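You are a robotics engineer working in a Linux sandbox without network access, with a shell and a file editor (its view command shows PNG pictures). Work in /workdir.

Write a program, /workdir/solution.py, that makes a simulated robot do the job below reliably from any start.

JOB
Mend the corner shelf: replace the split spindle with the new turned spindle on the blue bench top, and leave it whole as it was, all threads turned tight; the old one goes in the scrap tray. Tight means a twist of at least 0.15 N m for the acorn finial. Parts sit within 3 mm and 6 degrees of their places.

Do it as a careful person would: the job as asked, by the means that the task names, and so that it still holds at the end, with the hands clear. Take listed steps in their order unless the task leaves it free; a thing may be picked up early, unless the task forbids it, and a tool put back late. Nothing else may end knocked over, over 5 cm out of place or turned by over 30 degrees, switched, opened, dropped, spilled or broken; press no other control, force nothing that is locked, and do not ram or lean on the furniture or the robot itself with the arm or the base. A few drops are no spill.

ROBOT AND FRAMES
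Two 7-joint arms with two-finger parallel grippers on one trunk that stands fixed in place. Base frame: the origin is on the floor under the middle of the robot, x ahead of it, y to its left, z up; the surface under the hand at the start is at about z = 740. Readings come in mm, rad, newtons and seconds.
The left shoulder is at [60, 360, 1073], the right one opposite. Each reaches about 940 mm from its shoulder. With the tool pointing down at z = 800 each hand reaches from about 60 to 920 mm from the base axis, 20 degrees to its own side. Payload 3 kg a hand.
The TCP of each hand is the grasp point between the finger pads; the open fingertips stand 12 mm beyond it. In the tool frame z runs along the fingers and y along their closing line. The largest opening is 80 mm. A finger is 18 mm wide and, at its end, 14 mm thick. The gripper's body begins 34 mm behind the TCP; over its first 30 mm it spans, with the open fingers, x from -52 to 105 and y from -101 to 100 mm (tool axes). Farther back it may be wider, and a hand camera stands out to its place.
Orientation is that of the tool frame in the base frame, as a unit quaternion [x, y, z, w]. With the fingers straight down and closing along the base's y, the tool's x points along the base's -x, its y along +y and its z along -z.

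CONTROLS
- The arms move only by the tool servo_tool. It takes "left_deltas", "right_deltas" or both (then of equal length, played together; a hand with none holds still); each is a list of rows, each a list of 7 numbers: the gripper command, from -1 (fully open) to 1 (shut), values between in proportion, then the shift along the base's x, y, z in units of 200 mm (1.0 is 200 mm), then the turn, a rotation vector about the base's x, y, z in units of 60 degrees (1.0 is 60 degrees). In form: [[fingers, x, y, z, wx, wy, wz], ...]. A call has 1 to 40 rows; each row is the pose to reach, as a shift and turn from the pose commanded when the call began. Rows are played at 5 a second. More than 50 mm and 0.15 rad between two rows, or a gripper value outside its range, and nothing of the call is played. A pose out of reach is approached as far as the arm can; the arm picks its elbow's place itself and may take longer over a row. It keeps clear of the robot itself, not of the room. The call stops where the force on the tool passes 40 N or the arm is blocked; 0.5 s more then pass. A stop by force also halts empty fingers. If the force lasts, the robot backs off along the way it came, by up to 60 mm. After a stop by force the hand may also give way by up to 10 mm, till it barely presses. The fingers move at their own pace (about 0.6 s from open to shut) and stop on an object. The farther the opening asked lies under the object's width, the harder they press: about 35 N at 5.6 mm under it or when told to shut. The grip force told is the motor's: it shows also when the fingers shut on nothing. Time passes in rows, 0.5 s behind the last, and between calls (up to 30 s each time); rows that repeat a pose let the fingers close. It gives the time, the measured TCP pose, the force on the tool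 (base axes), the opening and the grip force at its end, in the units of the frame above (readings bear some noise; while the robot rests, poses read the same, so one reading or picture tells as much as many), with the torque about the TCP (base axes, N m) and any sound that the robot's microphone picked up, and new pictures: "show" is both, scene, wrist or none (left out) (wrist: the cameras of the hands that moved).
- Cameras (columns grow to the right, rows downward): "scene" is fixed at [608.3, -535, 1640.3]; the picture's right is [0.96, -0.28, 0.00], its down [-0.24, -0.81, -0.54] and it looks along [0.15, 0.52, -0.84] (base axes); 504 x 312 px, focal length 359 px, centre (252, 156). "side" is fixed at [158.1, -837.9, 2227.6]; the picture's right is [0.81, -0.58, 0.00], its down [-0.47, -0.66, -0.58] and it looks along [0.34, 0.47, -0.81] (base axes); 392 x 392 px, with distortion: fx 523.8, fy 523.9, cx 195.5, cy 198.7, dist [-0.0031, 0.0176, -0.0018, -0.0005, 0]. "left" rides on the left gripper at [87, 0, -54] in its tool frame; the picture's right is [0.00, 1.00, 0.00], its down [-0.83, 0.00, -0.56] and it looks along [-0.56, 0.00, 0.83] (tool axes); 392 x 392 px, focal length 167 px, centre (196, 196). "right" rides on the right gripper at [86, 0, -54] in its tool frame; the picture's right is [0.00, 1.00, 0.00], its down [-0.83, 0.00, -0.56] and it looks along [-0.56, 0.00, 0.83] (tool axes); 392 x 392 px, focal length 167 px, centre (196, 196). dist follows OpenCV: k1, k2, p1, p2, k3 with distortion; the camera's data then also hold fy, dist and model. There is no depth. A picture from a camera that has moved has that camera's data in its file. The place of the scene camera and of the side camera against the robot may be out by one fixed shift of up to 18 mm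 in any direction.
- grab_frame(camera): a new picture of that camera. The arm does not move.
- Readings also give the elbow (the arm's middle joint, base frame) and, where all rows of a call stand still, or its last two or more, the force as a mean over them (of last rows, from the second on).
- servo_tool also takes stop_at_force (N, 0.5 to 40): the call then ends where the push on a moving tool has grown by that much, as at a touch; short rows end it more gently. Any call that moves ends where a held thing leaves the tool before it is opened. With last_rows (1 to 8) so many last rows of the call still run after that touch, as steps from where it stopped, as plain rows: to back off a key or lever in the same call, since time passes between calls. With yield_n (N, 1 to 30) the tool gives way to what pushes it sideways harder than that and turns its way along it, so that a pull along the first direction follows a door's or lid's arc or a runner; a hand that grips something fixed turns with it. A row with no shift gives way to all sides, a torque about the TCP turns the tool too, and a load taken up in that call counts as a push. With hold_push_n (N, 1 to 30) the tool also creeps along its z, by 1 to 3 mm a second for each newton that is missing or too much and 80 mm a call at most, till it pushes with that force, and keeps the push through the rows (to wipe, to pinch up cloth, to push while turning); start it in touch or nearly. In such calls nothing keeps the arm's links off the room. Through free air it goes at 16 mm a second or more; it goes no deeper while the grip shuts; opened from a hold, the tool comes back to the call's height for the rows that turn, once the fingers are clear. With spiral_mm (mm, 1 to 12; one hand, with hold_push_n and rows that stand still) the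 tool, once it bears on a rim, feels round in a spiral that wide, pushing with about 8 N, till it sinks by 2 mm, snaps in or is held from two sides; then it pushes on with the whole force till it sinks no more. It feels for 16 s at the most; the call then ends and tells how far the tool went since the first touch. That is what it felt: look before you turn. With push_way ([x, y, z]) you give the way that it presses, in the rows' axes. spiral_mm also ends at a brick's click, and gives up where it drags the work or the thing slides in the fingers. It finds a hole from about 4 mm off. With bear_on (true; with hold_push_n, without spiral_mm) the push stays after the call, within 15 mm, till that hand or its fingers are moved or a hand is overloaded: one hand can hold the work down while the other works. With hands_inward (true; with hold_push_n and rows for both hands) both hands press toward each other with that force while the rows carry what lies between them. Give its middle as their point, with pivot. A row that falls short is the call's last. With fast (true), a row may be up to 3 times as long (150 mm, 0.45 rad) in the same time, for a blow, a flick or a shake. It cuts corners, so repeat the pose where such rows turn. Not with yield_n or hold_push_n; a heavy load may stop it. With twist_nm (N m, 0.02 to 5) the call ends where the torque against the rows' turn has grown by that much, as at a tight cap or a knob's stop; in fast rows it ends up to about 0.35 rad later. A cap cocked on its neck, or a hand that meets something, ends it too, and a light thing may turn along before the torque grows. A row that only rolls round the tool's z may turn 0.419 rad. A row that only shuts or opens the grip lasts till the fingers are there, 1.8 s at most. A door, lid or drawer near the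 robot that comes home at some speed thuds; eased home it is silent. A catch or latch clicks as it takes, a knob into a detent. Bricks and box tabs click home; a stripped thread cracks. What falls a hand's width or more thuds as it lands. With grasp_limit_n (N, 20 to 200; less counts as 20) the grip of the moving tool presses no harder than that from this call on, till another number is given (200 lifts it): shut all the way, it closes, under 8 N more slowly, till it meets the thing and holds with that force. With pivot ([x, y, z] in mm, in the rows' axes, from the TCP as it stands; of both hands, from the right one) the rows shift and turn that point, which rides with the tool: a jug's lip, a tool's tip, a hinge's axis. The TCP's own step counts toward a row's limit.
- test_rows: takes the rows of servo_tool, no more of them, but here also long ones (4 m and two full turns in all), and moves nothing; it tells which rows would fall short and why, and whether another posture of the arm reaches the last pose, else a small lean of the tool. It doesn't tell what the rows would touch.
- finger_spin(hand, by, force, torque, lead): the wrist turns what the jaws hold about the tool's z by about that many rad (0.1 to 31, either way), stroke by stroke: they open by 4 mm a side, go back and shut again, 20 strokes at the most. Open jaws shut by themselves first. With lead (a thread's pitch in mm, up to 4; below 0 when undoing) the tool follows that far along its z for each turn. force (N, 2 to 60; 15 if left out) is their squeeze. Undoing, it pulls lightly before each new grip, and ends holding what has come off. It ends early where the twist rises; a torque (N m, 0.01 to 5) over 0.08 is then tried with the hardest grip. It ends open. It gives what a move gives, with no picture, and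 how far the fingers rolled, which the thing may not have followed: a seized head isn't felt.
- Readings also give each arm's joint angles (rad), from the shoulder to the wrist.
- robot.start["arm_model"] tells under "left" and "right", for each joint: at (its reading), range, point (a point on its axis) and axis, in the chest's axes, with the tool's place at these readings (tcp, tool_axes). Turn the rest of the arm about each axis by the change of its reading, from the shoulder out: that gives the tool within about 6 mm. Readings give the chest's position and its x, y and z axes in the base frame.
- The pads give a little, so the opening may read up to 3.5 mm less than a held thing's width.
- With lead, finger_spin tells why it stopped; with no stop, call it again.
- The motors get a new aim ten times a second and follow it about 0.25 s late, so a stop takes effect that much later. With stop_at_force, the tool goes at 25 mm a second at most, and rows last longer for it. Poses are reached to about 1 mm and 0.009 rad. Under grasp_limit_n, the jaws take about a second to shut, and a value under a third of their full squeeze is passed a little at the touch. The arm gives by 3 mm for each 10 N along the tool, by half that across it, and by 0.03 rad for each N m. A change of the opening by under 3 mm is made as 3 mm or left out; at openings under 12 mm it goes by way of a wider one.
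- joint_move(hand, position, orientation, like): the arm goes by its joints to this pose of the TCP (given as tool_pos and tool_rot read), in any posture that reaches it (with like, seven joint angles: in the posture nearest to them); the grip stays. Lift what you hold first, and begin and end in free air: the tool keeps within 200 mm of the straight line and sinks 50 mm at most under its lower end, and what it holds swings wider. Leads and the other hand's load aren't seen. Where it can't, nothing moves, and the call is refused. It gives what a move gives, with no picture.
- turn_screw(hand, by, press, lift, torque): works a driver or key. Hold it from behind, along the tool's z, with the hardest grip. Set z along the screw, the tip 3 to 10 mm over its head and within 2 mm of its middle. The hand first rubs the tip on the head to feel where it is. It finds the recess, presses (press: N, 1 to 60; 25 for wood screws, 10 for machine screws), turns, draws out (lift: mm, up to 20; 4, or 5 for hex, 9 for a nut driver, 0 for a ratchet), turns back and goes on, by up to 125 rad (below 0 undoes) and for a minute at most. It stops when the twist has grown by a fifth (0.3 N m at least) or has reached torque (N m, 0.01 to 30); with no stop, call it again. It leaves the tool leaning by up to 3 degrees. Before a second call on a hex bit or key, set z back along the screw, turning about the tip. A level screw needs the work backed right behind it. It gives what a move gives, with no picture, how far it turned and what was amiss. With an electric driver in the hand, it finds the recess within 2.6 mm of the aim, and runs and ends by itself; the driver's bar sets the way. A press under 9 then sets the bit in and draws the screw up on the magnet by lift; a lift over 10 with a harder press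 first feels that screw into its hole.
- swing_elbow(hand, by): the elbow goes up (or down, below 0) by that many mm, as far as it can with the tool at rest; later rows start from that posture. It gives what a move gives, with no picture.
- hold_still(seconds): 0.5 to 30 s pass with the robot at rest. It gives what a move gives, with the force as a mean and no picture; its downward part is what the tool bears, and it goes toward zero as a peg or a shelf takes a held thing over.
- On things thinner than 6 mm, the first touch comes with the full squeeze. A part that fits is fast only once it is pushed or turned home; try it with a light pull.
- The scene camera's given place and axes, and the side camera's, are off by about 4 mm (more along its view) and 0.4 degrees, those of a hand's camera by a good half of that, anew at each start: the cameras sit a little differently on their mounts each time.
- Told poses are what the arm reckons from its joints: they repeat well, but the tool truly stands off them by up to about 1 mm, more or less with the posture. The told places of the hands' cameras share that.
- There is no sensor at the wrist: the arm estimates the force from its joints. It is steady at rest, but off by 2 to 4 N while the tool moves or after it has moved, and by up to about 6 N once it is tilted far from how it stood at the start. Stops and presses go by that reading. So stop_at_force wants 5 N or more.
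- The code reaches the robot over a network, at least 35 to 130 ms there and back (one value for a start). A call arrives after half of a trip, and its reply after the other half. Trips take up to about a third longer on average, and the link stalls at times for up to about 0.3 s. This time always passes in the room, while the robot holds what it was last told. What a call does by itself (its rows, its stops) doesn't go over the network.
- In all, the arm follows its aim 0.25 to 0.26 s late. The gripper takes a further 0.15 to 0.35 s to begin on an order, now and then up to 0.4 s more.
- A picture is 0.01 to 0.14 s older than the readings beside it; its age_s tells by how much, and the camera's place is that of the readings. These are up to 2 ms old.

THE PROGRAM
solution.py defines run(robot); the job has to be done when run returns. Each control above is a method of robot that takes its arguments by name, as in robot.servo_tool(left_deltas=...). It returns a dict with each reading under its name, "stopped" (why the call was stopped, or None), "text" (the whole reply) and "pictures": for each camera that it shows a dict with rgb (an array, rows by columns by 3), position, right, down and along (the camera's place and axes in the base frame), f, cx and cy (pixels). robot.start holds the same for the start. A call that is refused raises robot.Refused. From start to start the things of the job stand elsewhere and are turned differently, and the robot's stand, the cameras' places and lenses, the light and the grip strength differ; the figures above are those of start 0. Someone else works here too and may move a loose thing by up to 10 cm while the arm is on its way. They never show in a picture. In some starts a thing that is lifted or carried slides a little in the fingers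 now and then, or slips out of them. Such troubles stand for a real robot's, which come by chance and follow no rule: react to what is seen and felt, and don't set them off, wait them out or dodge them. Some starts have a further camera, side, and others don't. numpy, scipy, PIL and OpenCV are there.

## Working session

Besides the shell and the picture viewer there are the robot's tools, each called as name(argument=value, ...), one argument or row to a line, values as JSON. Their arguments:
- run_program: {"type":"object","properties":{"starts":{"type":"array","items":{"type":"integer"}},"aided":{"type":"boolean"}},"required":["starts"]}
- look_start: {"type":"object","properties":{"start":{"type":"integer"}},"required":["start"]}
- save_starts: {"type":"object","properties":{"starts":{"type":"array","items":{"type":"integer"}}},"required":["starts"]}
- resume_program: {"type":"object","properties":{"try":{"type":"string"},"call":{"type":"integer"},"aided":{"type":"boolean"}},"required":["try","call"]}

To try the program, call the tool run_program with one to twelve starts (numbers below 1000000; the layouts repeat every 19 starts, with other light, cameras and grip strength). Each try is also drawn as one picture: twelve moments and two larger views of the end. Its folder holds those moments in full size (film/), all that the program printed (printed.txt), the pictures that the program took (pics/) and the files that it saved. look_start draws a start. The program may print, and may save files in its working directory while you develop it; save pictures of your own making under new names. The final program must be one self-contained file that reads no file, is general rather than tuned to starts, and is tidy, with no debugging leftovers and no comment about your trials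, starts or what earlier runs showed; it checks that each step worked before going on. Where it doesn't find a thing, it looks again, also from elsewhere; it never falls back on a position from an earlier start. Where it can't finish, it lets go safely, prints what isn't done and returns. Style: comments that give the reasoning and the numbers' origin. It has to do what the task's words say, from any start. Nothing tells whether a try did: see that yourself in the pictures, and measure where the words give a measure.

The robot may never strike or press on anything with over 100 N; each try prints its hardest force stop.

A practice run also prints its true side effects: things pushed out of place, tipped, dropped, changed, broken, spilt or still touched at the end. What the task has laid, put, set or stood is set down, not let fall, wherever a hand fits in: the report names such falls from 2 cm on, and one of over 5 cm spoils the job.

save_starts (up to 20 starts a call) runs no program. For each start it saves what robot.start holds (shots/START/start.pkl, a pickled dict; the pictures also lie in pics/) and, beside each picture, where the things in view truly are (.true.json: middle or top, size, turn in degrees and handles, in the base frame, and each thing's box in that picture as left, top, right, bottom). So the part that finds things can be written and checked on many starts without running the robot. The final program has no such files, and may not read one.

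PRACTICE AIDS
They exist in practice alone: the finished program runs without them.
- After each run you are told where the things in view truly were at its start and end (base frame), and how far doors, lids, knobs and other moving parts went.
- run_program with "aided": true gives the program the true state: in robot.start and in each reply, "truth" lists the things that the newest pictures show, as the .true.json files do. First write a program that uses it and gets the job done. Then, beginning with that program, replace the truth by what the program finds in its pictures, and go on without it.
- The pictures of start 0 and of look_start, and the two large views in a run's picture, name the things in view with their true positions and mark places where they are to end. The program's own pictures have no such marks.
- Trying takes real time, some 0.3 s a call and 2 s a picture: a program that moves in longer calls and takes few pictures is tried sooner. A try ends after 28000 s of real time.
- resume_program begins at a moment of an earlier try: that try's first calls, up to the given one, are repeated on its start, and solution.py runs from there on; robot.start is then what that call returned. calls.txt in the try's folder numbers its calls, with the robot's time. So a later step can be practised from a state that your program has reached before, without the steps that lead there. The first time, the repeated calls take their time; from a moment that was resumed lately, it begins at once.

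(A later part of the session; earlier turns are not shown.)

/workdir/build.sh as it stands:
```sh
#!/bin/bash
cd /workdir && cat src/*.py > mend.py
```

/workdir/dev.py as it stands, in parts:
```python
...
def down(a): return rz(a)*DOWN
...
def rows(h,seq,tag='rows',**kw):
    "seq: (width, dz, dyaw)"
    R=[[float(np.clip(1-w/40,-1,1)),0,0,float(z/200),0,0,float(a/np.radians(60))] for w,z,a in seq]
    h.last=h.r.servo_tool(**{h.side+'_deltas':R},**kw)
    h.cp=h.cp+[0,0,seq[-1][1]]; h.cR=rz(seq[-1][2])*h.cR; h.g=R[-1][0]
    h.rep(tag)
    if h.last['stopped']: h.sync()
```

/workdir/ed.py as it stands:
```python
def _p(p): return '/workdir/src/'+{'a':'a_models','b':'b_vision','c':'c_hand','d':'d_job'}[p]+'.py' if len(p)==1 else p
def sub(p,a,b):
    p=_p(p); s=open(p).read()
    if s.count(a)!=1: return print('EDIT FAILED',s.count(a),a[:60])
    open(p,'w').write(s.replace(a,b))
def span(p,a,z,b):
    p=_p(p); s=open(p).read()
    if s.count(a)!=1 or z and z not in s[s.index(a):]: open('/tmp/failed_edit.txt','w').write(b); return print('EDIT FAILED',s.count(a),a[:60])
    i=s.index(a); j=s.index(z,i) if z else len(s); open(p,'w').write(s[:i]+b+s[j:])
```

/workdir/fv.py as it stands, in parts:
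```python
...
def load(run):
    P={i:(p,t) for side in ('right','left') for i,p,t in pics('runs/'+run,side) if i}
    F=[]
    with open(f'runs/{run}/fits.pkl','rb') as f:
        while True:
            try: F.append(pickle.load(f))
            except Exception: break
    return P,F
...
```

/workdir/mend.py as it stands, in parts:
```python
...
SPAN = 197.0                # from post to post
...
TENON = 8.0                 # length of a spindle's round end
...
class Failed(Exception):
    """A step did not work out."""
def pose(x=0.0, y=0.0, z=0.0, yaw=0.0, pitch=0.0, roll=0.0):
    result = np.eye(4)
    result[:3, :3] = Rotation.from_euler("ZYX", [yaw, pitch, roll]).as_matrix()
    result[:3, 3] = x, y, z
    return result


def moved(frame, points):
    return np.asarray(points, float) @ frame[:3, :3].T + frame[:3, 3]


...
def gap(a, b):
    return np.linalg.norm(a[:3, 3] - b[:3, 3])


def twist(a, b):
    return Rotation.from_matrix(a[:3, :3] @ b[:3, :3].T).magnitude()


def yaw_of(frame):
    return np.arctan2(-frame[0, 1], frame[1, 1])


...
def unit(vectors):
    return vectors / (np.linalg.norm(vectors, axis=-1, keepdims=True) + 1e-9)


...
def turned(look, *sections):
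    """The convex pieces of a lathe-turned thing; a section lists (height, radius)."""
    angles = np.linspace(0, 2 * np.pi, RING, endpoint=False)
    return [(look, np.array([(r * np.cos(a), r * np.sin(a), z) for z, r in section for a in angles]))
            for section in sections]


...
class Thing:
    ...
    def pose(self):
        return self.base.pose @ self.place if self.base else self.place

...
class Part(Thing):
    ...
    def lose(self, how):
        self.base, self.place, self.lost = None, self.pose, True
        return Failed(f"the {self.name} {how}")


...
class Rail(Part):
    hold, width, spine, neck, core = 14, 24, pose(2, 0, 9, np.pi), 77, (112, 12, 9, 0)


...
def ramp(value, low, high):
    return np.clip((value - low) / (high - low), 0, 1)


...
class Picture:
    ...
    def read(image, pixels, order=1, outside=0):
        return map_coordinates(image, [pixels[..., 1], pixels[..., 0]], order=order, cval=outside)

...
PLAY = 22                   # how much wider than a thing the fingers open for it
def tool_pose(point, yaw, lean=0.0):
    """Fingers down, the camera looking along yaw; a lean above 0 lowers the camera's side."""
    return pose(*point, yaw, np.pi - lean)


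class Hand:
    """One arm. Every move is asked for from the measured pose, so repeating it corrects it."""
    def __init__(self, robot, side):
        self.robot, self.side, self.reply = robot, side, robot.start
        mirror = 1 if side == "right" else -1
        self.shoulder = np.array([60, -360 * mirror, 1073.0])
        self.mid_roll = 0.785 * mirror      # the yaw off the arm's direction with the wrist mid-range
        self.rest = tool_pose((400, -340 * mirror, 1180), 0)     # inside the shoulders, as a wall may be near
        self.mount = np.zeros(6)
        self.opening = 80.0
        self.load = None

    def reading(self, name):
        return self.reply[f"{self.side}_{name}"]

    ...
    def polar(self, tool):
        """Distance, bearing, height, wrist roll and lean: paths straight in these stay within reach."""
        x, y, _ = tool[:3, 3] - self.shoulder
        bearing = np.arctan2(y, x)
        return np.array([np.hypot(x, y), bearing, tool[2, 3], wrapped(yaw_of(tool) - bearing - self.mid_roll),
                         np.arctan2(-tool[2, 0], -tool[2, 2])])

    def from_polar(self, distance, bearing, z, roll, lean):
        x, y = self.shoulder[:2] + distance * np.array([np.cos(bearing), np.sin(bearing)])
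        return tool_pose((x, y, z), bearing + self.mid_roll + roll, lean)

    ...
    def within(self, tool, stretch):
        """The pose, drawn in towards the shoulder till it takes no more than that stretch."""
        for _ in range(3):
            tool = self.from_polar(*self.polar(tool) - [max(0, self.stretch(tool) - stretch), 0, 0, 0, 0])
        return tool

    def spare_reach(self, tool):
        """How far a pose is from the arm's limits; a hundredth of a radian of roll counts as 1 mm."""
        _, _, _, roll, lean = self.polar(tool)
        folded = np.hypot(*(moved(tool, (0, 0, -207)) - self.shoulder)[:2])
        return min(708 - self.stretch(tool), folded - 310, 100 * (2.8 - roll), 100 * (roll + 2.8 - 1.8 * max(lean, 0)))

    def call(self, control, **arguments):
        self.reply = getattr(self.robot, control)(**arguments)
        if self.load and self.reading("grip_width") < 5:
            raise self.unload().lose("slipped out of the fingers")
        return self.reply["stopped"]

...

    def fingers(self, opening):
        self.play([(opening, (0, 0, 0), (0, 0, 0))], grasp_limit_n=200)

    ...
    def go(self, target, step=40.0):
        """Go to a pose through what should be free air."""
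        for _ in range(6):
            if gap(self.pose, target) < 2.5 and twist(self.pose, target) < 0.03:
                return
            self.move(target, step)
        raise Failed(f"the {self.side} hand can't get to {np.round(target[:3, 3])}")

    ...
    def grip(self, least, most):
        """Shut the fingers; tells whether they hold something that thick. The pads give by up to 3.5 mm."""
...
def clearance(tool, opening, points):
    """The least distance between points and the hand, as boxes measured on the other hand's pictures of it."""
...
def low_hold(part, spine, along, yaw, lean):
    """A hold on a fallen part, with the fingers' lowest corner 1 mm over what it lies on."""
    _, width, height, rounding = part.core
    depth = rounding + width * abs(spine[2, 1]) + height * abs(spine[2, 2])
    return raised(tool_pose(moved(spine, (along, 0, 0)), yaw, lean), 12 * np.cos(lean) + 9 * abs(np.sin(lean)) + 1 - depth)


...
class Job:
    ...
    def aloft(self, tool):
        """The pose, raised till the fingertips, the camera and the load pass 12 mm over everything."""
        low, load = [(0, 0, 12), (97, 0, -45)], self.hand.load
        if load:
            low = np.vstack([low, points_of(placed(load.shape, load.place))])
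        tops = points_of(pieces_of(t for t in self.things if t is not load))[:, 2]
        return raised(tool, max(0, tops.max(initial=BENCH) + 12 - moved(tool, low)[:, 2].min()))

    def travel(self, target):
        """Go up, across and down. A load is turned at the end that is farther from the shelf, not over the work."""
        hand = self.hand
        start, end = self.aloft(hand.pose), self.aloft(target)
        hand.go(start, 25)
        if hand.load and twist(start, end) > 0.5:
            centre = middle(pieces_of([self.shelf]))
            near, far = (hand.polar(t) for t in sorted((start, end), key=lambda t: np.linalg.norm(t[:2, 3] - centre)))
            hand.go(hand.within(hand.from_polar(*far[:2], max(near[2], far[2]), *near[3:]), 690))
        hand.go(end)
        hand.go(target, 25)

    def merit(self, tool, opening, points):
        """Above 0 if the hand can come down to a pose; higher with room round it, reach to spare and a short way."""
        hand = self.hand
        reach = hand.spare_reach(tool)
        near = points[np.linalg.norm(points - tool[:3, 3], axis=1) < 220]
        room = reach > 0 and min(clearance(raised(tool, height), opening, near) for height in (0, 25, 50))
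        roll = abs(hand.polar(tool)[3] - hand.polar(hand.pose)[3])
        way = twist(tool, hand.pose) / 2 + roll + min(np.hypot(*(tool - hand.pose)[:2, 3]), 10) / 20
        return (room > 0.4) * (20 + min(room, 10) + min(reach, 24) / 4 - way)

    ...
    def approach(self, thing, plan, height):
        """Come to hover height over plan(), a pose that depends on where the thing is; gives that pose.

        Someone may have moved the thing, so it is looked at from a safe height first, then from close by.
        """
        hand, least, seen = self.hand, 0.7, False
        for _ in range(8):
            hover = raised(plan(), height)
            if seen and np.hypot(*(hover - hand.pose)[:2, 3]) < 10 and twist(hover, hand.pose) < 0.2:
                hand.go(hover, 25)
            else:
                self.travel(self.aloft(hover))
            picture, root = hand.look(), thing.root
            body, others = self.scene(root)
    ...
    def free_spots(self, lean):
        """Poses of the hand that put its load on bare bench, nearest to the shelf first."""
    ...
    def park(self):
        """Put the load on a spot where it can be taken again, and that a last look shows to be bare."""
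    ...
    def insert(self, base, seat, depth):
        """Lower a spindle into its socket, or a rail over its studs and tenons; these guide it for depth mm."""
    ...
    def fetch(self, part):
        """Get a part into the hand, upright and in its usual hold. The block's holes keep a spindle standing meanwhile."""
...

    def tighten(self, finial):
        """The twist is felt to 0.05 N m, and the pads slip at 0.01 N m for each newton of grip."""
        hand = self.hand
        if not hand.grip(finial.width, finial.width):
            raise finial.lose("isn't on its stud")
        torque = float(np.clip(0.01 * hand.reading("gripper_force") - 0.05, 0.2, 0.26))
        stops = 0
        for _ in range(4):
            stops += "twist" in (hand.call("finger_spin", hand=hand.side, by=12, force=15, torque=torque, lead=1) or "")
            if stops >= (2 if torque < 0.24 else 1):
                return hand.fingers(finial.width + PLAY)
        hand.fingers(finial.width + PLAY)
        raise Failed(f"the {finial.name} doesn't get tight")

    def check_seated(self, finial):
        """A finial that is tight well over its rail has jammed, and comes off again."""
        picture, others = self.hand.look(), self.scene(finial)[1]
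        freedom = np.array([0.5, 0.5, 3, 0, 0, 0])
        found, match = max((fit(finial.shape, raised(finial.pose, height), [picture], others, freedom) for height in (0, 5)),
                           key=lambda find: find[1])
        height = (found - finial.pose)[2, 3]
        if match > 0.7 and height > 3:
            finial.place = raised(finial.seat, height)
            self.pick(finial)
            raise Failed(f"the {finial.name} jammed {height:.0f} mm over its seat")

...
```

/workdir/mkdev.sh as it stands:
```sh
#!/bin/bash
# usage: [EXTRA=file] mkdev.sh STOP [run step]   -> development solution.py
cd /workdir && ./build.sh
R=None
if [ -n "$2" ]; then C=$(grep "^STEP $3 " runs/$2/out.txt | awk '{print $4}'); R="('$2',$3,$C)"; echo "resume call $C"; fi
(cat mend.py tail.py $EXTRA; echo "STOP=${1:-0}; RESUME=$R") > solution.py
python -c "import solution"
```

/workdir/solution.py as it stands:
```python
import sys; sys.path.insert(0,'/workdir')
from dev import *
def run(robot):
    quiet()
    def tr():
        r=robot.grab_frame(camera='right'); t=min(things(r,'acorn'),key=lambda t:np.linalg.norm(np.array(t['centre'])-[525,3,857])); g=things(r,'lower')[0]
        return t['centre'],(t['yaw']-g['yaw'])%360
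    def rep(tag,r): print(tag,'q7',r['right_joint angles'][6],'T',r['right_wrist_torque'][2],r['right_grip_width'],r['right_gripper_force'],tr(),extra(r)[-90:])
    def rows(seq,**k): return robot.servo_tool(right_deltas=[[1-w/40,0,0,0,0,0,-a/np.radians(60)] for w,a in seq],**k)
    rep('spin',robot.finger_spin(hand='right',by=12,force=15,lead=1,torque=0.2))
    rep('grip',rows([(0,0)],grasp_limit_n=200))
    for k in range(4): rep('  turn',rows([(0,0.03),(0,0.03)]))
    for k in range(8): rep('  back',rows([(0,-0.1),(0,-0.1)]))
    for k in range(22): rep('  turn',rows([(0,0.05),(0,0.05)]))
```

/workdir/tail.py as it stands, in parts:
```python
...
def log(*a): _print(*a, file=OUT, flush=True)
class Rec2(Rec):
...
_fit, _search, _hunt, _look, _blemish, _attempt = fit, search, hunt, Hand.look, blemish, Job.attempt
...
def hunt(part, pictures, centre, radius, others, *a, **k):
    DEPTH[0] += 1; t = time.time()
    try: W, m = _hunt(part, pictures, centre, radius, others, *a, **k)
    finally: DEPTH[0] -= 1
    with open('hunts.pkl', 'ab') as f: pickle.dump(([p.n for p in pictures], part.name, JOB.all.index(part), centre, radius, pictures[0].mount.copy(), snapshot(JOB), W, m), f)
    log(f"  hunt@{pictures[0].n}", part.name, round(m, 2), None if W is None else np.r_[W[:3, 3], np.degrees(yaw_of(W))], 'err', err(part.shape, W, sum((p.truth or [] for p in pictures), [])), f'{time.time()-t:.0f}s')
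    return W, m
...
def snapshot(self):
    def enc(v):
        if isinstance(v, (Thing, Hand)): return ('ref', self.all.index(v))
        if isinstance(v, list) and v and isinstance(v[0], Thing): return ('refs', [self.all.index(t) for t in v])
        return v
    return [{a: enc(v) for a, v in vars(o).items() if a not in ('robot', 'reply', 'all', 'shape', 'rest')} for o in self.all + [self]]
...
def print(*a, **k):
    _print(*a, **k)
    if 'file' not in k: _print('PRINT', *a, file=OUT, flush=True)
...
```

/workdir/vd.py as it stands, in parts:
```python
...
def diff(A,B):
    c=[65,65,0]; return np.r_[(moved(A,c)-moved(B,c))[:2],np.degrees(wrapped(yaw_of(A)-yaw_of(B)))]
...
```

```bash
cd /workdir && python - <<'EOF'
from ed import *
span('d','    def tighten(self, finial):','    def check_seated','''    def tighten(self, finial):
        """Turn till the wrist feels 0.2 N m. That reading is rough, so a nip follows, which adds 0.08 N m.

        The nip is kept short: pads that slip roll the finial, and the shelf with it, out of the fingers.
        """
        hand = self.hand
        if not hand.grip(finial.width, finial.width):
            raise finial.lose("isn't on its stud")
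        spins = (hand.call("finger_spin", hand=hand.side, by=12, force=15, torque=0.2, lead=1) for _ in range(4))
        tight = "twist" in next(filter(None, spins), "")
        if tight:
            hand.fingers(0, 28)
            hand.play([(0, (0, 0, 0), (0, 0, -turn)) for turn in (0.05, 0.1, 0.15)])
        hand.fingers(finial.width + PLAY)
        if not tight:
            raise Failed(f"the {finial.name} doesn't get tight")

''')
sub('c','''    def fingers(self, opening):
        self.play([(opening, (0, 0, 0), (0, 0, 0))], grasp_limit_n=200)''','''    def fingers(self, opening, squeeze=200):
        self.play([(opening, (0, 0, 0), (0, 0, 0))], grasp_limit_n=squeeze)''')
sub('a','hold, width, spine, neck, core = 14, 24,','hold, width, spine, neck, core = 16, 24,')
sub('d','''lowest corner 1 mm over''','''lowest corner 2 mm over''')
sub('d','''abs(np.sin(lean)) + 1 - depth''','''abs(np.sin(lean)) + 2 - depth''')
sub('c','(400, -340 * mirror, 1180)','(360, -340 * mirror, 1220)')
sub('d','hand, least, seen = self.hand, 0.7, False','hand, least, seen = self.hand, 0.55 if thing is self.tray else 0.7, False')
EOF
cat > stress.py <<'EOF'


# ---- forced drops (development only)
import os, zlib
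_play, _lift = Hand.play, Job.lift
ARM = dict(dist=None, done=set(), rng=None)
WHICH = range(3, 15)
SEED = 0
def lift(self, part):
    if ARM['rng'] is None: ARM['rng'] = np.random.default_rng(zlib.crc32(str(self.shelf.pose.round()).encode()) + SEED)
    if K in WHICH and K not in ARM['done']:
        ARM['done'].add(K)
        ARM['dist'] = ARM['rng'].uniform(25, 130) if K <= 8 else ARM['rng'].uniform(30, 380)
        log('ARMED', K, ARM['dist'])
    else: ARM['dist'] = None
    _lift(self, part)
Job.lift = lift
def play(self, rows, **options):
    if self.load and ARM['dist'] is not None and not options:
        d = np.cumsum(np.linalg.norm(np.diff([np.zeros(3)] + [np.array(r[1], float) for r in rows], axis=0), axis=1))
        if d[-1] > ARM['dist']:
            k = int(np.searchsorted(d, ARM['dist'])); ARM['dist'] = None
            w = self.reading('grip_width') + 8
            _play(self, rows[:k + 1] + [(w, *r[1:]) for r in (rows[k:] + [rows[-1]] * 3)[:1]] * 4)
            log('FORCED DROP', self.load.name, self.pose[:3, 3])
            self.fingers(0)
            return None
        ARM['dist'] -= d[-1]
    return _play(self, rows, **options)
Hand.play = play
EOF
EXTRA=stress.py ./mkdev.sh 0
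```

```text
(no output)
```

run_program(
  starts=[52,48],
  aided=true,
)

```text
start 52: the program ran to its end; ended at 318 s after 143 calls; force stops 0; side effects: none; picture: runs/022_start52/film.png
truly, at the start (base frame, mm): galleried corner shelf middle [639.0, 49.0, 793.0], turned 134.0 degrees; turned spindle middle [748.0, 82.0, 790.0], turned 134.0 degrees; turned spindle middle [615.0, -260.0, 789.0], turned -90.0 degrees; turned spindle middle [679.0, 153.0, 790.0], turned 134.0 degrees; turned spindle middle [747.0, 13.0, 790.0], turned 134.0 degrees; turned spindle middle [712.0, -22.0, 790.0], turned 134.0 degrees; turned spindle middle [676.0, -56.0, 790.0], turned 134.0 degrees; lower gallery rail middle [712.0, 119.0, 829.0], turned 134.0 degrees; upper gallery rail middle [710.0, -23.0, 829.0], turned -136.0 degrees; acorn finial middle [782.0, 47.0, 857.0], turned 134.0 degrees; acorn finial middle [645.0, 188.0, 857.0], turned 134.0 degrees; acorn finial middle [641.0, -90.0, 857.0], turned 134.0 degrees; split spindle middle [714.0, 118.0, 790.0], turned 134.0 degrees; scrap tray top [615.0, 330.0, 744.0], turned -90.0 degrees; scrap tray middle [615.0, 330.0, 757.0], turned -90.0 degrees
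truly, at the end (base frame, mm): galleried corner shelf middle [573.0, 15.0, 793.0], turned 134.0 degrees; turned spindle middle [681.0, 47.0, 790.0], turned 134.0 degrees; turned spindle middle [615.0, -260.0, 789.0], turned -90.0 degrees; turned spindle middle [613.0, 119.0, 790.0], turned 133.0 degrees; turned spindle middle [680.0, -22.0, 790.0], turned 134.0 degrees; turned spindle middle [645.0, -56.0, 790.0], turned 134.0 degrees; turned spindle middle [609.0, -90.0, 790.0], turned 134.0 degrees; lower gallery rail middle [646.0, 85.0, 829.0], turned 134.0 degrees; upper gallery rail middle [643.0, -58.0, 829.0], turned -136.0 degrees; acorn finial middle [635.0, 32.0, 779.0], turned 84.0 degrees; acorn finial middle [579.0, 154.0, 857.0], turned 134.0 degrees; acorn finial middle [450.0, 100.0, 759.0], turned 137.0 degrees; split spindle middle [648.0, 83.0, 790.0], turned 134.0 degrees; scrap tray top [615.0, 330.0, 744.0], turned -90.0 degrees
Trying to take off the first finial: the first finial slipped out of the fingers
Trying to take off the corner finial: the corner finial slipped out of the fingers
Trying to take off the corner finial: the hand has no room or reach for that
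Trying to take off the corner finial: the hand has no room or reach for that
Trying to take off the corner finial: the hand has no room or reach for that
Not done: take off the corner finial; take off the third finial; take off the upper rail; take off the lower rail; put the split spindle in the tray; fit the new spindle; fit the lower rail; fit the upper rail; screw the first finial tight; screw the corner finial tight; screw the third finial tight; leave the shelf where it stood

start 48: the program ran to its end; ended at 296 s after 133 calls; force stops 0; side effects: none; picture: runs/022_start48/film.png
truly, at the start (base frame, mm): galleried corner shelf middle [506.0, -24.0, 793.0], turned -147.0 degrees; turned spindle middle [494.0, 89.0, 790.0], turned -147.0 degrees; turned spindle middle [665.0, -310.0, 789.0], turned -90.0 degrees; turned spindle middle [412.0, 35.0, 790.0], turned -147.0 degrees; turned spindle middle [563.0, 74.0, 790.0], turned -147.0 degrees; turned spindle middle [590.0, 33.0, 790.0], turned -147.0 degrees; turned spindle middle [617.0, -8.0, 790.0], turned -147.0 degrees; lower gallery rail middle [451.0, 61.0, 829.0], turned -147.0 degrees; upper gallery rail middle [591.0, 31.0, 829.0], turned -57.0 degrees; acorn finial middle [536.0, 116.0, 857.0], turned -147.0 degrees; acorn finial middle [371.0, 8.0, 857.0], turned -147.0 degrees; acorn finial middle [643.0, -49.0, 857.0], turned -147.0 degrees; split spindle middle [453.0, 62.0, 790.0], turned -147.0 degrees; scrap tray top [809.0, 50.0, 744.0], turned 36.0 degrees
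truly, at the end (base frame, mm): galleried corner shelf middle [505.0, -25.0, 793.0], turned -147.0 degrees; turned spindle middle [493.0, 88.0, 790.0], turned -147.0 degrees; turned spindle middle [665.0, -310.0, 789.0], turned -90.0 degrees; turned spindle middle [411.0, 34.0, 790.0], turned -147.0 degrees; turned spindle middle [561.0, 73.0, 790.0], turned -147.0 degrees; turned spindle middle [588.0, 32.0, 790.0], turned -147.0 degrees; turned spindle middle [615.0, -9.0, 790.0], turned -147.0 degrees; lower gallery rail middle [450.0, 59.0, 829.0], turned -147.0 degrees; upper gallery rail middle [589.0, 31.0, 829.0], turned -57.0 degrees; acorn finial middle [537.0, 73.0, 772.0], turned 135.0 degrees; acorn finial middle [369.0, 6.0, 857.0], turned -147.0 degrees; acorn finial middle [450.0, -151.0, 759.0], turned 102.0 degrees; split spindle middle [452.0, 61.0, 790.0], turned -147.0 degrees; scrap tray top [809.0, 50.0, 744.0], turned 36.0 degrees
Trying to take off the first finial: the first finial slipped out of the fingers
Trying to take off the corner finial: the corner finial slipped out of the fingers
Trying to take off the corner finial: the hand has no room or reach for that
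Trying to take off the corner finial: the hand has no room or reach for that
Trying to take off the corner finial: the hand has no room or reach for that
Not done: take off the corner finial; take off the third finial; take off the upper rail; take off the lower rail; put the split spindle in the tray; fit the new spindle; fit the lower rail; fit the upper rail; screw the first finial tight; screw the corner finial tight; screw the third finial tight; leave the shelf where it stood
```

```bash
cd /workdir && for s in 52 48; do grep "ARMED\|FORCED\|hunt@\|PRINT Try" runs/022_start$s/out.txt | cut -c1-200; done; cat fv.py; grep -n "^def " vd.py
```

```text
ARMED 3 118.71736275356417
FORCED DROP first finial [534.1 -22.6 908. ]
PRINT Trying to take off the first finial: the first finial slipped out of the fingers
  hunt@82 first finial 1.0 [ 533.35  -19.99  759.65 -164.86] err (array([-0.64,  0.09, -0.35]), 'tilt', 0.2, 0) 5s
ARMED 4 90.85888586231113
FORCED DROP corner finial [639.6  29.  907.4]
PRINT Trying to take off the corner finial: the corner finial slipped out of the fingers
  hunt@136 corner finial 0.99 [633.75  31.62 759.73  71.68] err (array([-1.43, -0.25, -0.27]), 'tilt', 0.7, 0) 5s
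PRINT Trying to take off the corner finial: the hand has no room or reach for that
PRINT Trying to take off the corner finial: the hand has no room or reach for that
PRINT Trying to take off the corner finial: the hand has no room or reach for that
ARMED 3 78.92204627197455
FORCED DROP first finial [609.8 -66.2 907.6]
PRINT Trying to take off the first finial: the first finial slipped out of the fingers
  hunt@52 first finial 0.98 [608.28 -66.83 759.81 -21.41] err (array([-0.83, -0.65, -0.19]), 'tilt', 0.6, 0) 4s
ARMED 4 77.99524674677065
FORCED DROP corner finial [540.9  79.9 907.1]
PRINT Trying to take off the corner finial: the corner finial slipped out of the fingers
  hunt@126 corner finial 0.69 [548.89  77.52 743.31  20.02] err (array([  2.26,   1.87, -12.53]), 'tilt', 31.7, 90) 5s
PRINT Trying to take off the corner finial: the hand has no room or reach for that
PRINT Trying to take off the corner finial: the hand has no room or reach for that
PRINT Trying to take off the corner finial: the hand has no room or reach for that
"view logged fits: fv.py run:n[h] ..."
from vd import *
import pickle,sys,functools
@functools.lru_cache(None)
def load(run):
    P={i:(p,t) for side in ('right','left') for i,p,t in pics('runs/'+run,side) if i}
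    F=[]
    with open(f'runs/{run}/fits.pkl','rb') as f:
        while True:
            try: F.append(pickle.load(f))
            except Exception: break
    return P,F
def getfit(run,n,held):
    P,F=load(run)
    c=[f for f in F if n in f[0] and (f[5] is not None)==held]
    f=c[0]; p=P[n][0]; p.mount=f[7].copy()
    return p,f,P[n][1]
if __name__=='__main__':
    ims=[]
    for a in sys.argv[1:]:
        run,ns=a.split(':')
        for n in ns.split(','):
            held=n.endswith('h'); raw=n.endswith('r'); n=int(n.rstrip('hr'))
            if raw: ims.append(cv2.resize(load(run)[0][n][0].rgb.astype(np.uint8),None,fx=2,fy=2,interpolation=cv2.INTER_CUBIC)); continue
            p,f,t=getfit(run,n,held); big=np.ptp(points_of(f[1]),axis=0).max()>100
            ims.append(overlay(p,placed(f[1],f[8]),f[3],s=(4 if held and not big else 2),crop=(146,246,190,335) if held and not big else None))
    sheet(ims,min(len(ims),2000//max(i.shape[1] for i in ims)))
7:def pics(d,side='right',mount=None):
16:def true_shelf(T):
18:def whole(fin=(0,1,2),rails=(0,1),sp=range(6)):
25:def diff(A,B):
27:def overlay(p,pieces,others=(),s=3,reach=2.5,crop=None):
37:def sheet(ims,cols,f='pics/m1.png'):
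```

View /workdir/runs/022_start48/film.png

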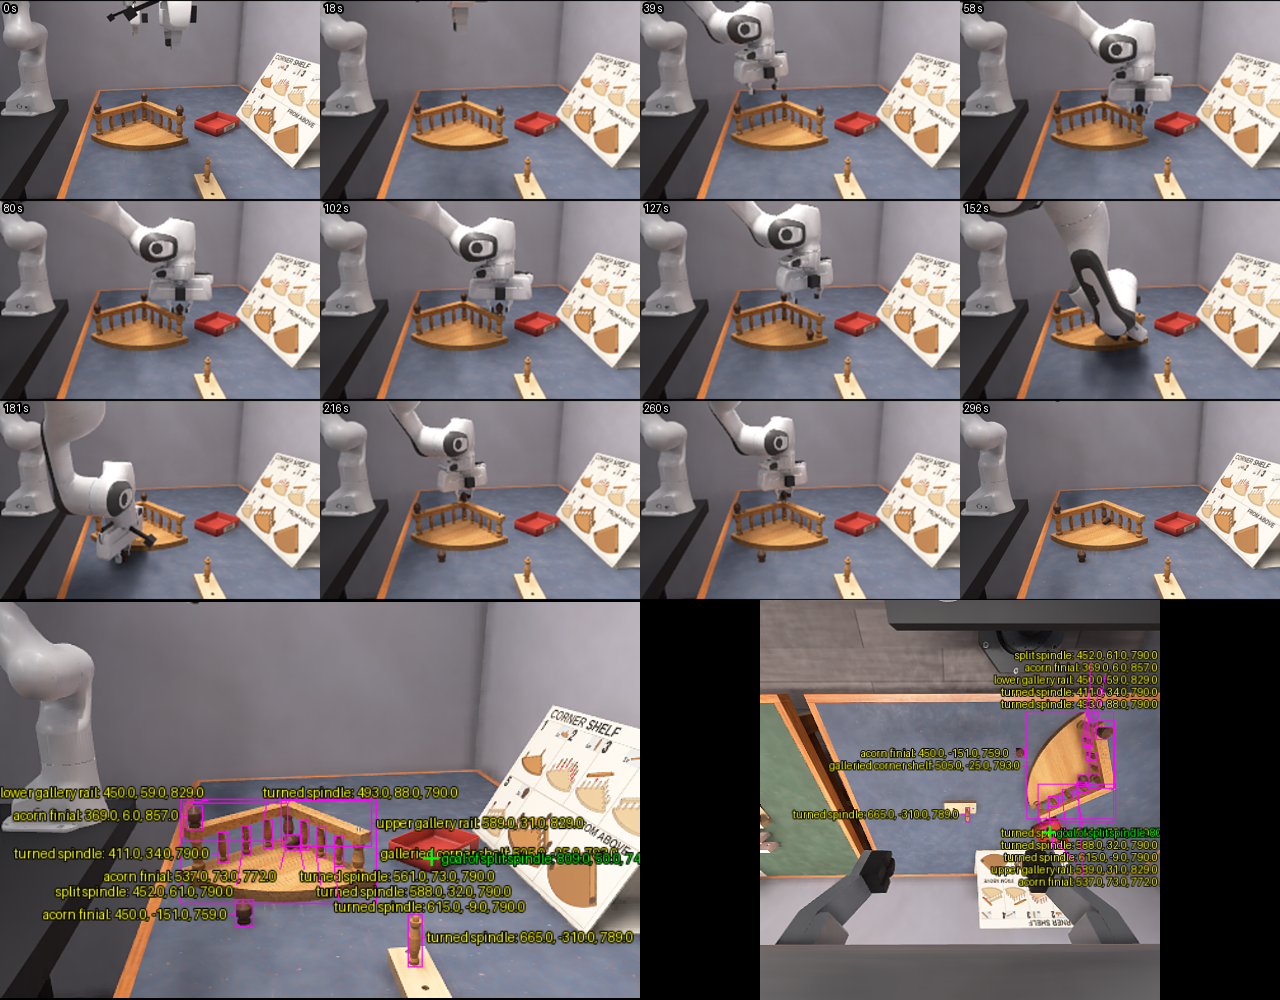

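```bash
cd /workdir && python - <<'EOF'
from ed import *
span('d','    def travel(self, target):','    def merit(','''    def route(self, near, far):
        """The poses that a load passes between one near the shelf and one farther off, where it is turned.

        The way avoids the shelf's inner corner, which the hand can't reach into: small parts go
        round the outside of the gallery, rails along their own line.
        """
        def stop(spot):
            distance, bearing, _, _, _ = hand.polar(shelf @ pose(*spot))
            _, begun, z, roll, lean = hand.polar(near)
            return hand.from_polar(distance, bearing, max(z, far[2, 3]), np.clip(roll + begun - bearing, -2.7, 2.7), lean)

        def cost(spots):
            line = np.vstack([np.linspace(a, b, 40) for a, b in zip([first, *spots], [*spots, last])])
            inside = (line.min(1) > 5 - out) * (1 - ramp(np.linalg.norm(line, axis=1), 170, 220))
            return np.linalg.norm(np.diff(line, axis=0), axis=1) @ (1 + 20 * inside[1:]) + 30 * len(spots)
        hand, shelf, out = self.hand, self.shelf.pose, 0 if isinstance(self.hand.load, Rail) else 20
        first, last = (moved(inv(shelf), tool[:3, 3])[:2] for tool in (near, far))
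        spots = {(x, -out)[::way] for x in (-out, SPAN / 2, SPAN + 25) for way in (1, -1)} | {(185, 185)}
        spots = [s for s in sorted(spots) if hand.spare_reach(stop(s)) > 0 and clearance(stop(s), 30, self.leaflet) > 8]
        way = min((way for count in range(4) for way in itertools.permutations(spots, count)), key=cost)
        return [stop(spot) for spot in way] + [hand.within(stop(last), 690)] * bool(twist(near, far) > 0.5)

    def travel(self, target):
        """Go up, across and down."""
        hand = self.hand
        start, end = self.aloft(hand.pose), self.aloft(target)
        hand.go(start, 25)
        if hand.load and gap(start, end) > 30:
            centre = self.shelf.pose @ pose(60, 60)
            for stop in self.route(start, end) if gap(start, centre) < gap(end, centre) else self.route(end, start)[::-1]:
                hand.go(stop)
        hand.go(end)
        hand.go(target, 25)

''')
EOF
cat > drill.py <<'EOF'


# ---- drop drill (development only)
SEED = int(open('/workdir/seed.txt').read().split()[0]); KINDS = open('/workdir/seed.txt').read().split()[1]
def drop(job, part, rng):
    hand = job.hand
    if rng.random() < 0.5:
        rim = [(rng.uniform(-20, 220), -rng.uniform(0, 25)), (-rng.uniform(0, 25), rng.uniform(-20, 220)), rng.uniform(190, 260) * unit(rng.uniform(0, 1, 2))][rng.integers(3)]
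        spot = moved(job.shelf.pose, (*rim, 0))
        tool = tool_pose(spot, yaw_of(hand.pose))
        if isinstance(part, Rail) and rng.random() < 0.6: tool = job.shelf.pose @ part.seat @ pose(rng.uniform(5, 120), rng.normal(0, 3)) @ inv(part.place)
    else:
        spots = job.free_spots(0)[:600]
        tool = tool_pose(spots[rng.integers(len(spots))][:3, 3], yaw_of(hand.pose))
    tool = hand.from_polar(*np.clip(hand.polar(tool), [0, -9, 0, -2.5, 0], [790, 9, 2000, 2.5, 0]))
    job.travel(job.aloft(tool))
    w = hand.reading('grip_width') + 8
    axis = hand.pose[:3, 0 if isinstance(part, Rail) else 1]
    a = rng.choice([0, 0.2, 0.9]) * rng.choice([-1, 1]); n = int(abs(a) / 0.13) + 1
    up = 70 * abs(a)
    rows = [(0, (0, 0, up * s), axis * a * s) for s in np.linspace(0, 1, n + 1)[1:]]
    log('FORCED DROP', part.name, hand.pose[:3, 3], a)
    try:
        hand.play(rows + [(w, *rows[-1][1:])] * 5 + [(w, *r[1:]) for r in rows[::-1]] + [(w, (0, 0, 0), (0, 0, 0))])
        hand.fingers(0)
    except Failed: pass
def HOOK(job, k):
    rng = np.random.default_rng(SEED)
    pools = dict(f=list(job.finials), r=list(job.rails), s=[job.old, job.new] + [s for s in job.spindles if s is not job.old])
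    for n, kind in enumerate(KINDS):
        if not pools[kind]: continue
        part = pools[kind][0]; pools[kind].append(pools[kind].pop(0)) if kind != 's' else None
        def back():
            job.fetch(part)
            if kind == 's': job.insert(*home, TENON)
            else: job.park()
        home = part.home, part.seat
        t = time.time()
        if not _attempt(job, f'drop {n}', lambda: (job.fetch(part), drop(job, part, rng))): break
        pickle.dump(snapshot(job), open(f'state{100+n}.pkl', 'wb')); log(f"STEP {100+n} call {Rec2.n} part {job.all.index(part)}")
        ok = _attempt(job, f'recover {n}', back)
        print(n, part.name, 'OK' if ok else 'FAILED', f'{time.time()-t:.0f}s')
        if not ok:
            pools[kind].remove(part)
            if job.hand.load: break
    raise SystemExit
EOF
echo "1 fsrfsrfsr" > seed.txt; EXTRA=drill.py ./mkdev.sh 0 019_start41 8
```

```text
resume call 158
```

resume_program(
  try="019_start41",
  call=158,
  aided=true,
)

```text
start 41: the program ran to its end; ended at 1638 s after 786 calls; force stops 2, the hardest at 40 N; side effects: gallery split was dropped, not set down; picture: runs/023_start41/film.png
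truly, at the start (base frame, mm): galleried corner shelf middle [466.0, 11.0, 793.0], turned 163.0 degrees; turned spindle middle [546.0, 92.0, 790.0], turned 163.0 degrees; turned spindle middle [615.0, -260.0, 789.0], turned -90.0 degrees; turned spindle middle [452.0, 122.0, 790.0], turned 163.0 degrees; turned spindle middle [578.0, 31.0, 790.0], turned 163.0 degrees; turned spindle middle [564.0, -16.0, 790.0], turned 163.0 degrees; turned spindle middle [549.0, -63.0, 790.0], turned 163.0 degrees; lower gallery rail middle [497.0, 108.0, 829.0], turned 163.0 degrees; upper gallery rail middle [563.0, -18.0, 829.0], turned -107.0 degrees; acorn finial middle [593.0, 78.0, 857.0], turned 163.0 degrees; acorn finial middle [405.0, 136.0, 857.0], turned 163.0 degrees; acorn finial middle [535.0, -110.0, 857.0], turned 163.0 degrees; split spindle middle [499.0, 107.0, 790.0], turned 163.0 degrees; scrap tray top [615.0, 330.0, 744.0], turned -90.0 degrees; scrap tray middle [615.0, 330.0, 757.0], turned -90.0 degrees
truly, at the end (base frame, mm): galleried corner shelf middle [467.0, 10.0, 793.0], turned 164.0 degrees; turned spindle middle [545.0, 93.0, 790.0], turned 164.0 degrees; turned spindle middle [615.0, -259.0, 789.0], turned 111.0 degrees; turned spindle middle [451.0, 120.0, 790.0], turned 164.0 degrees; turned spindle middle [579.0, 31.0, 790.0], turned 163.0 degrees; turned spindle middle [565.0, -16.0, 790.0], turned 163.0 degrees; turned spindle middle [551.0, -63.0, 790.0], turned 163.0 degrees; lower gallery rail middle [374.0, -6.0, 754.0], turned 119.0 degrees; upper gallery rail middle [334.0, -6.0, 749.0], turned -57.0 degrees; acorn finial middle [674.0, -122.0, 759.0], turned 135.0 degrees; acorn finial middle [399.0, -174.0, 759.0], turned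 84.0 degrees; acorn finial middle [363.0, -103.0, 759.0], turned -113.0 degrees; split spindle middle [370.0, 48.0, 748.0], turned 5.0 degrees; scrap tray top [615.0, 330.0, 744.0], turned -90.0 degrees; shelf leaflet middle [896.0, 5.0, 873.0], turned -80.0 degrees
0 first finial OK 157s
1 split spindle OK 119s
Trying to recover 2: the fingers met something on their way to the lower rail
Trying to recover 2: the fingers met something on their way to the lower rail
Trying to recover 2: the fingers met something on their way to the lower rail
Trying to recover 2: the fingers met something on their way to the lower rail
2 lower rail FAILED 249s
3 corner finial OK 89s
Trying to recover 4: the fingers met something on their way to the split spindle
Trying to recover 4: the fingers met something on their way to the split spindle
Trying to recover 4: the fingers met something on their way to the split spindle
Trying to recover 4: the fingers met something on their way to the split spindle
4 split spindle FAILED 67s
Trying to drop 5: the upper rail slipped out of the fingers
Trying to recover 5: the fingers met something on their way to the upper rail
Trying to recover 5: the fingers met something on their way to the upper rail
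Trying to recover 5: the fingers met something on their way to the upper rail
Trying to recover 5: the fingers met something on their way to the upper rail
5 upper rail FAILED 250s
6 third finial OK 62s
7 new spindle OK 156s
```

```bash
cd /workdir; grep "STEP\|FORCED\|hunt@\|PRINT" runs/023_start41/out.txt | cut -c1-200
```

```text
STEP 8 call 158 real 0: put the split spindle in the tray
  hunt@9 first finial 0.98 [374.26 -38.48 739.53  99.91] err (array([ 0.36, -0.56, -0.48]), 'tilt', 0.4, 0) 5s
FORCED DROP first finial [ 599.9 -475.3  875.4] -0.9
STEP 100 call 190 part 12
  hunt@37 first finial 0.3 [ 558.48 -622.58  803.12 -132.45] err (array([ 175.33, -106.7 ,   41.57]), 'tilt', 113.4, 129) 5s
  hunt@45 first finial 0.98 [ 385.95 -531.31  764.99   35.15] err (array([ 1.41, -0.55, -1.13]), 'tilt', 129.6, 129) 4s
  hunt@53 first finial 0.98 [ 385.64 -531.51  764.7   124.01] err (array([ 1.18, -0.73, -1.31]), 'tilt', 129.2, 129) 4s
PRINT 0 first finial OK 157s
FORCED DROP split spindle [ 525.  -424.5  915.6] -0.0
STEP 101 call 301 part 5
  hunt@146 split spindle 0.98 [ 528.18 -425.73  747.86  142.81] err (array([ 0.87, -0.2 , -0.35]), 'tilt', 90.3, 90) 5s
PRINT 1 split spindle OK 119s
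FORCED DROP lower rail [449.8 120.3 873.6] -0.9
STEP 102 call 401 part 10
  hunt@246 lower rail 0.73 [420.9   39.28 759.54 162.83] err (array([ 0.95, -0.19, -0.47]), 'tilt', 0.5, 0) 12s
  hunt@254 lower rail 0.58 [254.73  48.87 728.63  90.08] err (array([-168.88,   10.86,  -33.33]), 'tilt', 38.5, 0) 11s
  hunt@262 lower rail 0.6 [261.19 -15.67 727.99  89.6 ] err (array([-165.18,  -53.68,  -37.69]), 'tilt', 68.4, 0) 11s
  hunt@273 lower rail 0.66 [261.18 -17.52 727.91  89.59] err (array([-165.19,  -55.53,  -37.77]), 'tilt', 68.4, 0) 11s
PRINT Trying to recover 2: the fingers met something on their way to the lower rail
  hunt@291 lower rail 0.65 [261.16 -10.51 727.97  89.64] err (array([-165.19,  -48.53,  -37.66]), 'tilt', 68.0, 0) 11s
PRINT Trying to recover 2: the fingers met something on their way to the lower rail
  hunt@309 lower rail 0.64 [261.19 -13.37 728.23  89.38] err (array([-165.18,  -51.38,  -37.46]), 'tilt', 68.5, 0) 11s
PRINT Trying to recover 2: the fingers met something on their way to the lower rail
  hunt@327 lower rail 0.67 [261.18 -18.19 728.16  89.51] err (array([-165.16,  -56.21,  -37.45]), 'tilt', 68.0, 0) 11s
PRINT Trying to recover 2: the fingers met something on their way to the lower rail
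PRINT 2 lower rail FAILED 249s
FORCED DROP corner finial [573.5 -16.5 875.2] 0.0
STEP 103 call 518 part 13
  hunt@363 corner finial 0.99 [631.51 -75.17 751.72 155.87] err (array([ 0.15, -0.45, -1.34]), 'tilt', 90.2, 90) 5s
PRINT 3 corner finial OK 89s
FORCED DROP split spindle [376.6  -9.9 912.6] -0.9
STEP 104 call 608 part 5
  hunt@453 split spindle 0.97 [352.91   3.24 747.76 139.45] err (array([ 0.03, -0.08, -0.71]), 'tilt', 90.7, 90) 6s
PRINT Trying to recover 4: the fingers met something on their way to the split spindle
PRINT Trying to recover 4: the fingers met something on their way to the split spindle
PRINT Trying to recover 4: the fingers met something on their way to the split spindle
PRINT Trying to recover 4: the fingers met something on their way to the split spindle
PRINT 4 split spindle FAILED 67s
PRINT Trying to drop 5: the upper rail slipped out of the fingers
  hunt@507 upper rail 0.76 [ 494.   -301.06  751.89   28.75] err (array([ 0.65, -0.44, -0.14]), 'tilt', 90.2, 90) 8s
FORCED DROP upper rail [392.7  23.1 873.6] -0.2
STEP 105 call 751 part 11
  hunt@596 upper rail 0.91 [335.23  -3.35 757.63 124.42] err (array([ 0.38, -0.  , -0.37]), 'tilt', 179.9, 180) 9s
PRINT Trying to recover 5: the fingers met something on their way to the upper rail
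PRINT Trying to recover 5: the fingers met something on their way to the upper rail
PRINT Trying to recover 5: the fingers met something on their way to the upper rail
PRINT Trying to recover 5: the fingers met something on their way to the upper rail
PRINT 5 upper rail FAILED 250s
FORCED DROP third finial [ 475.6 -274.9  876.4] 0.0
STEP 106 call 808 part 14
  hunt@653 third finial 0.99 [ 476.35 -273.71  738.94 -150.07] err (array([ 1.1 ,  0.25, -1.06]), 'tilt', 0.8, 0) 4s
PRINT 6 third finial OK 62s
FORCED DROP new spindle [ 700.3 -374.8  914.9] 0.0
STEP 107 call 855 part 3
  hunt@700 new spindle 0.98 [ 831.89 -336.65  748.61  110.24] err (array([ 0.7 , -1.01,  0.26]), 'tilt', 90.5, 90) 5s
  hunt@708 new spindle 0.99 [ 832.13 -336.34  748.19  109.14] err (array([ 0.83, -0.75, -0.07]), 'tilt', 90.4, 90) 5s
PRINT 7 new spindle OK 156s
```

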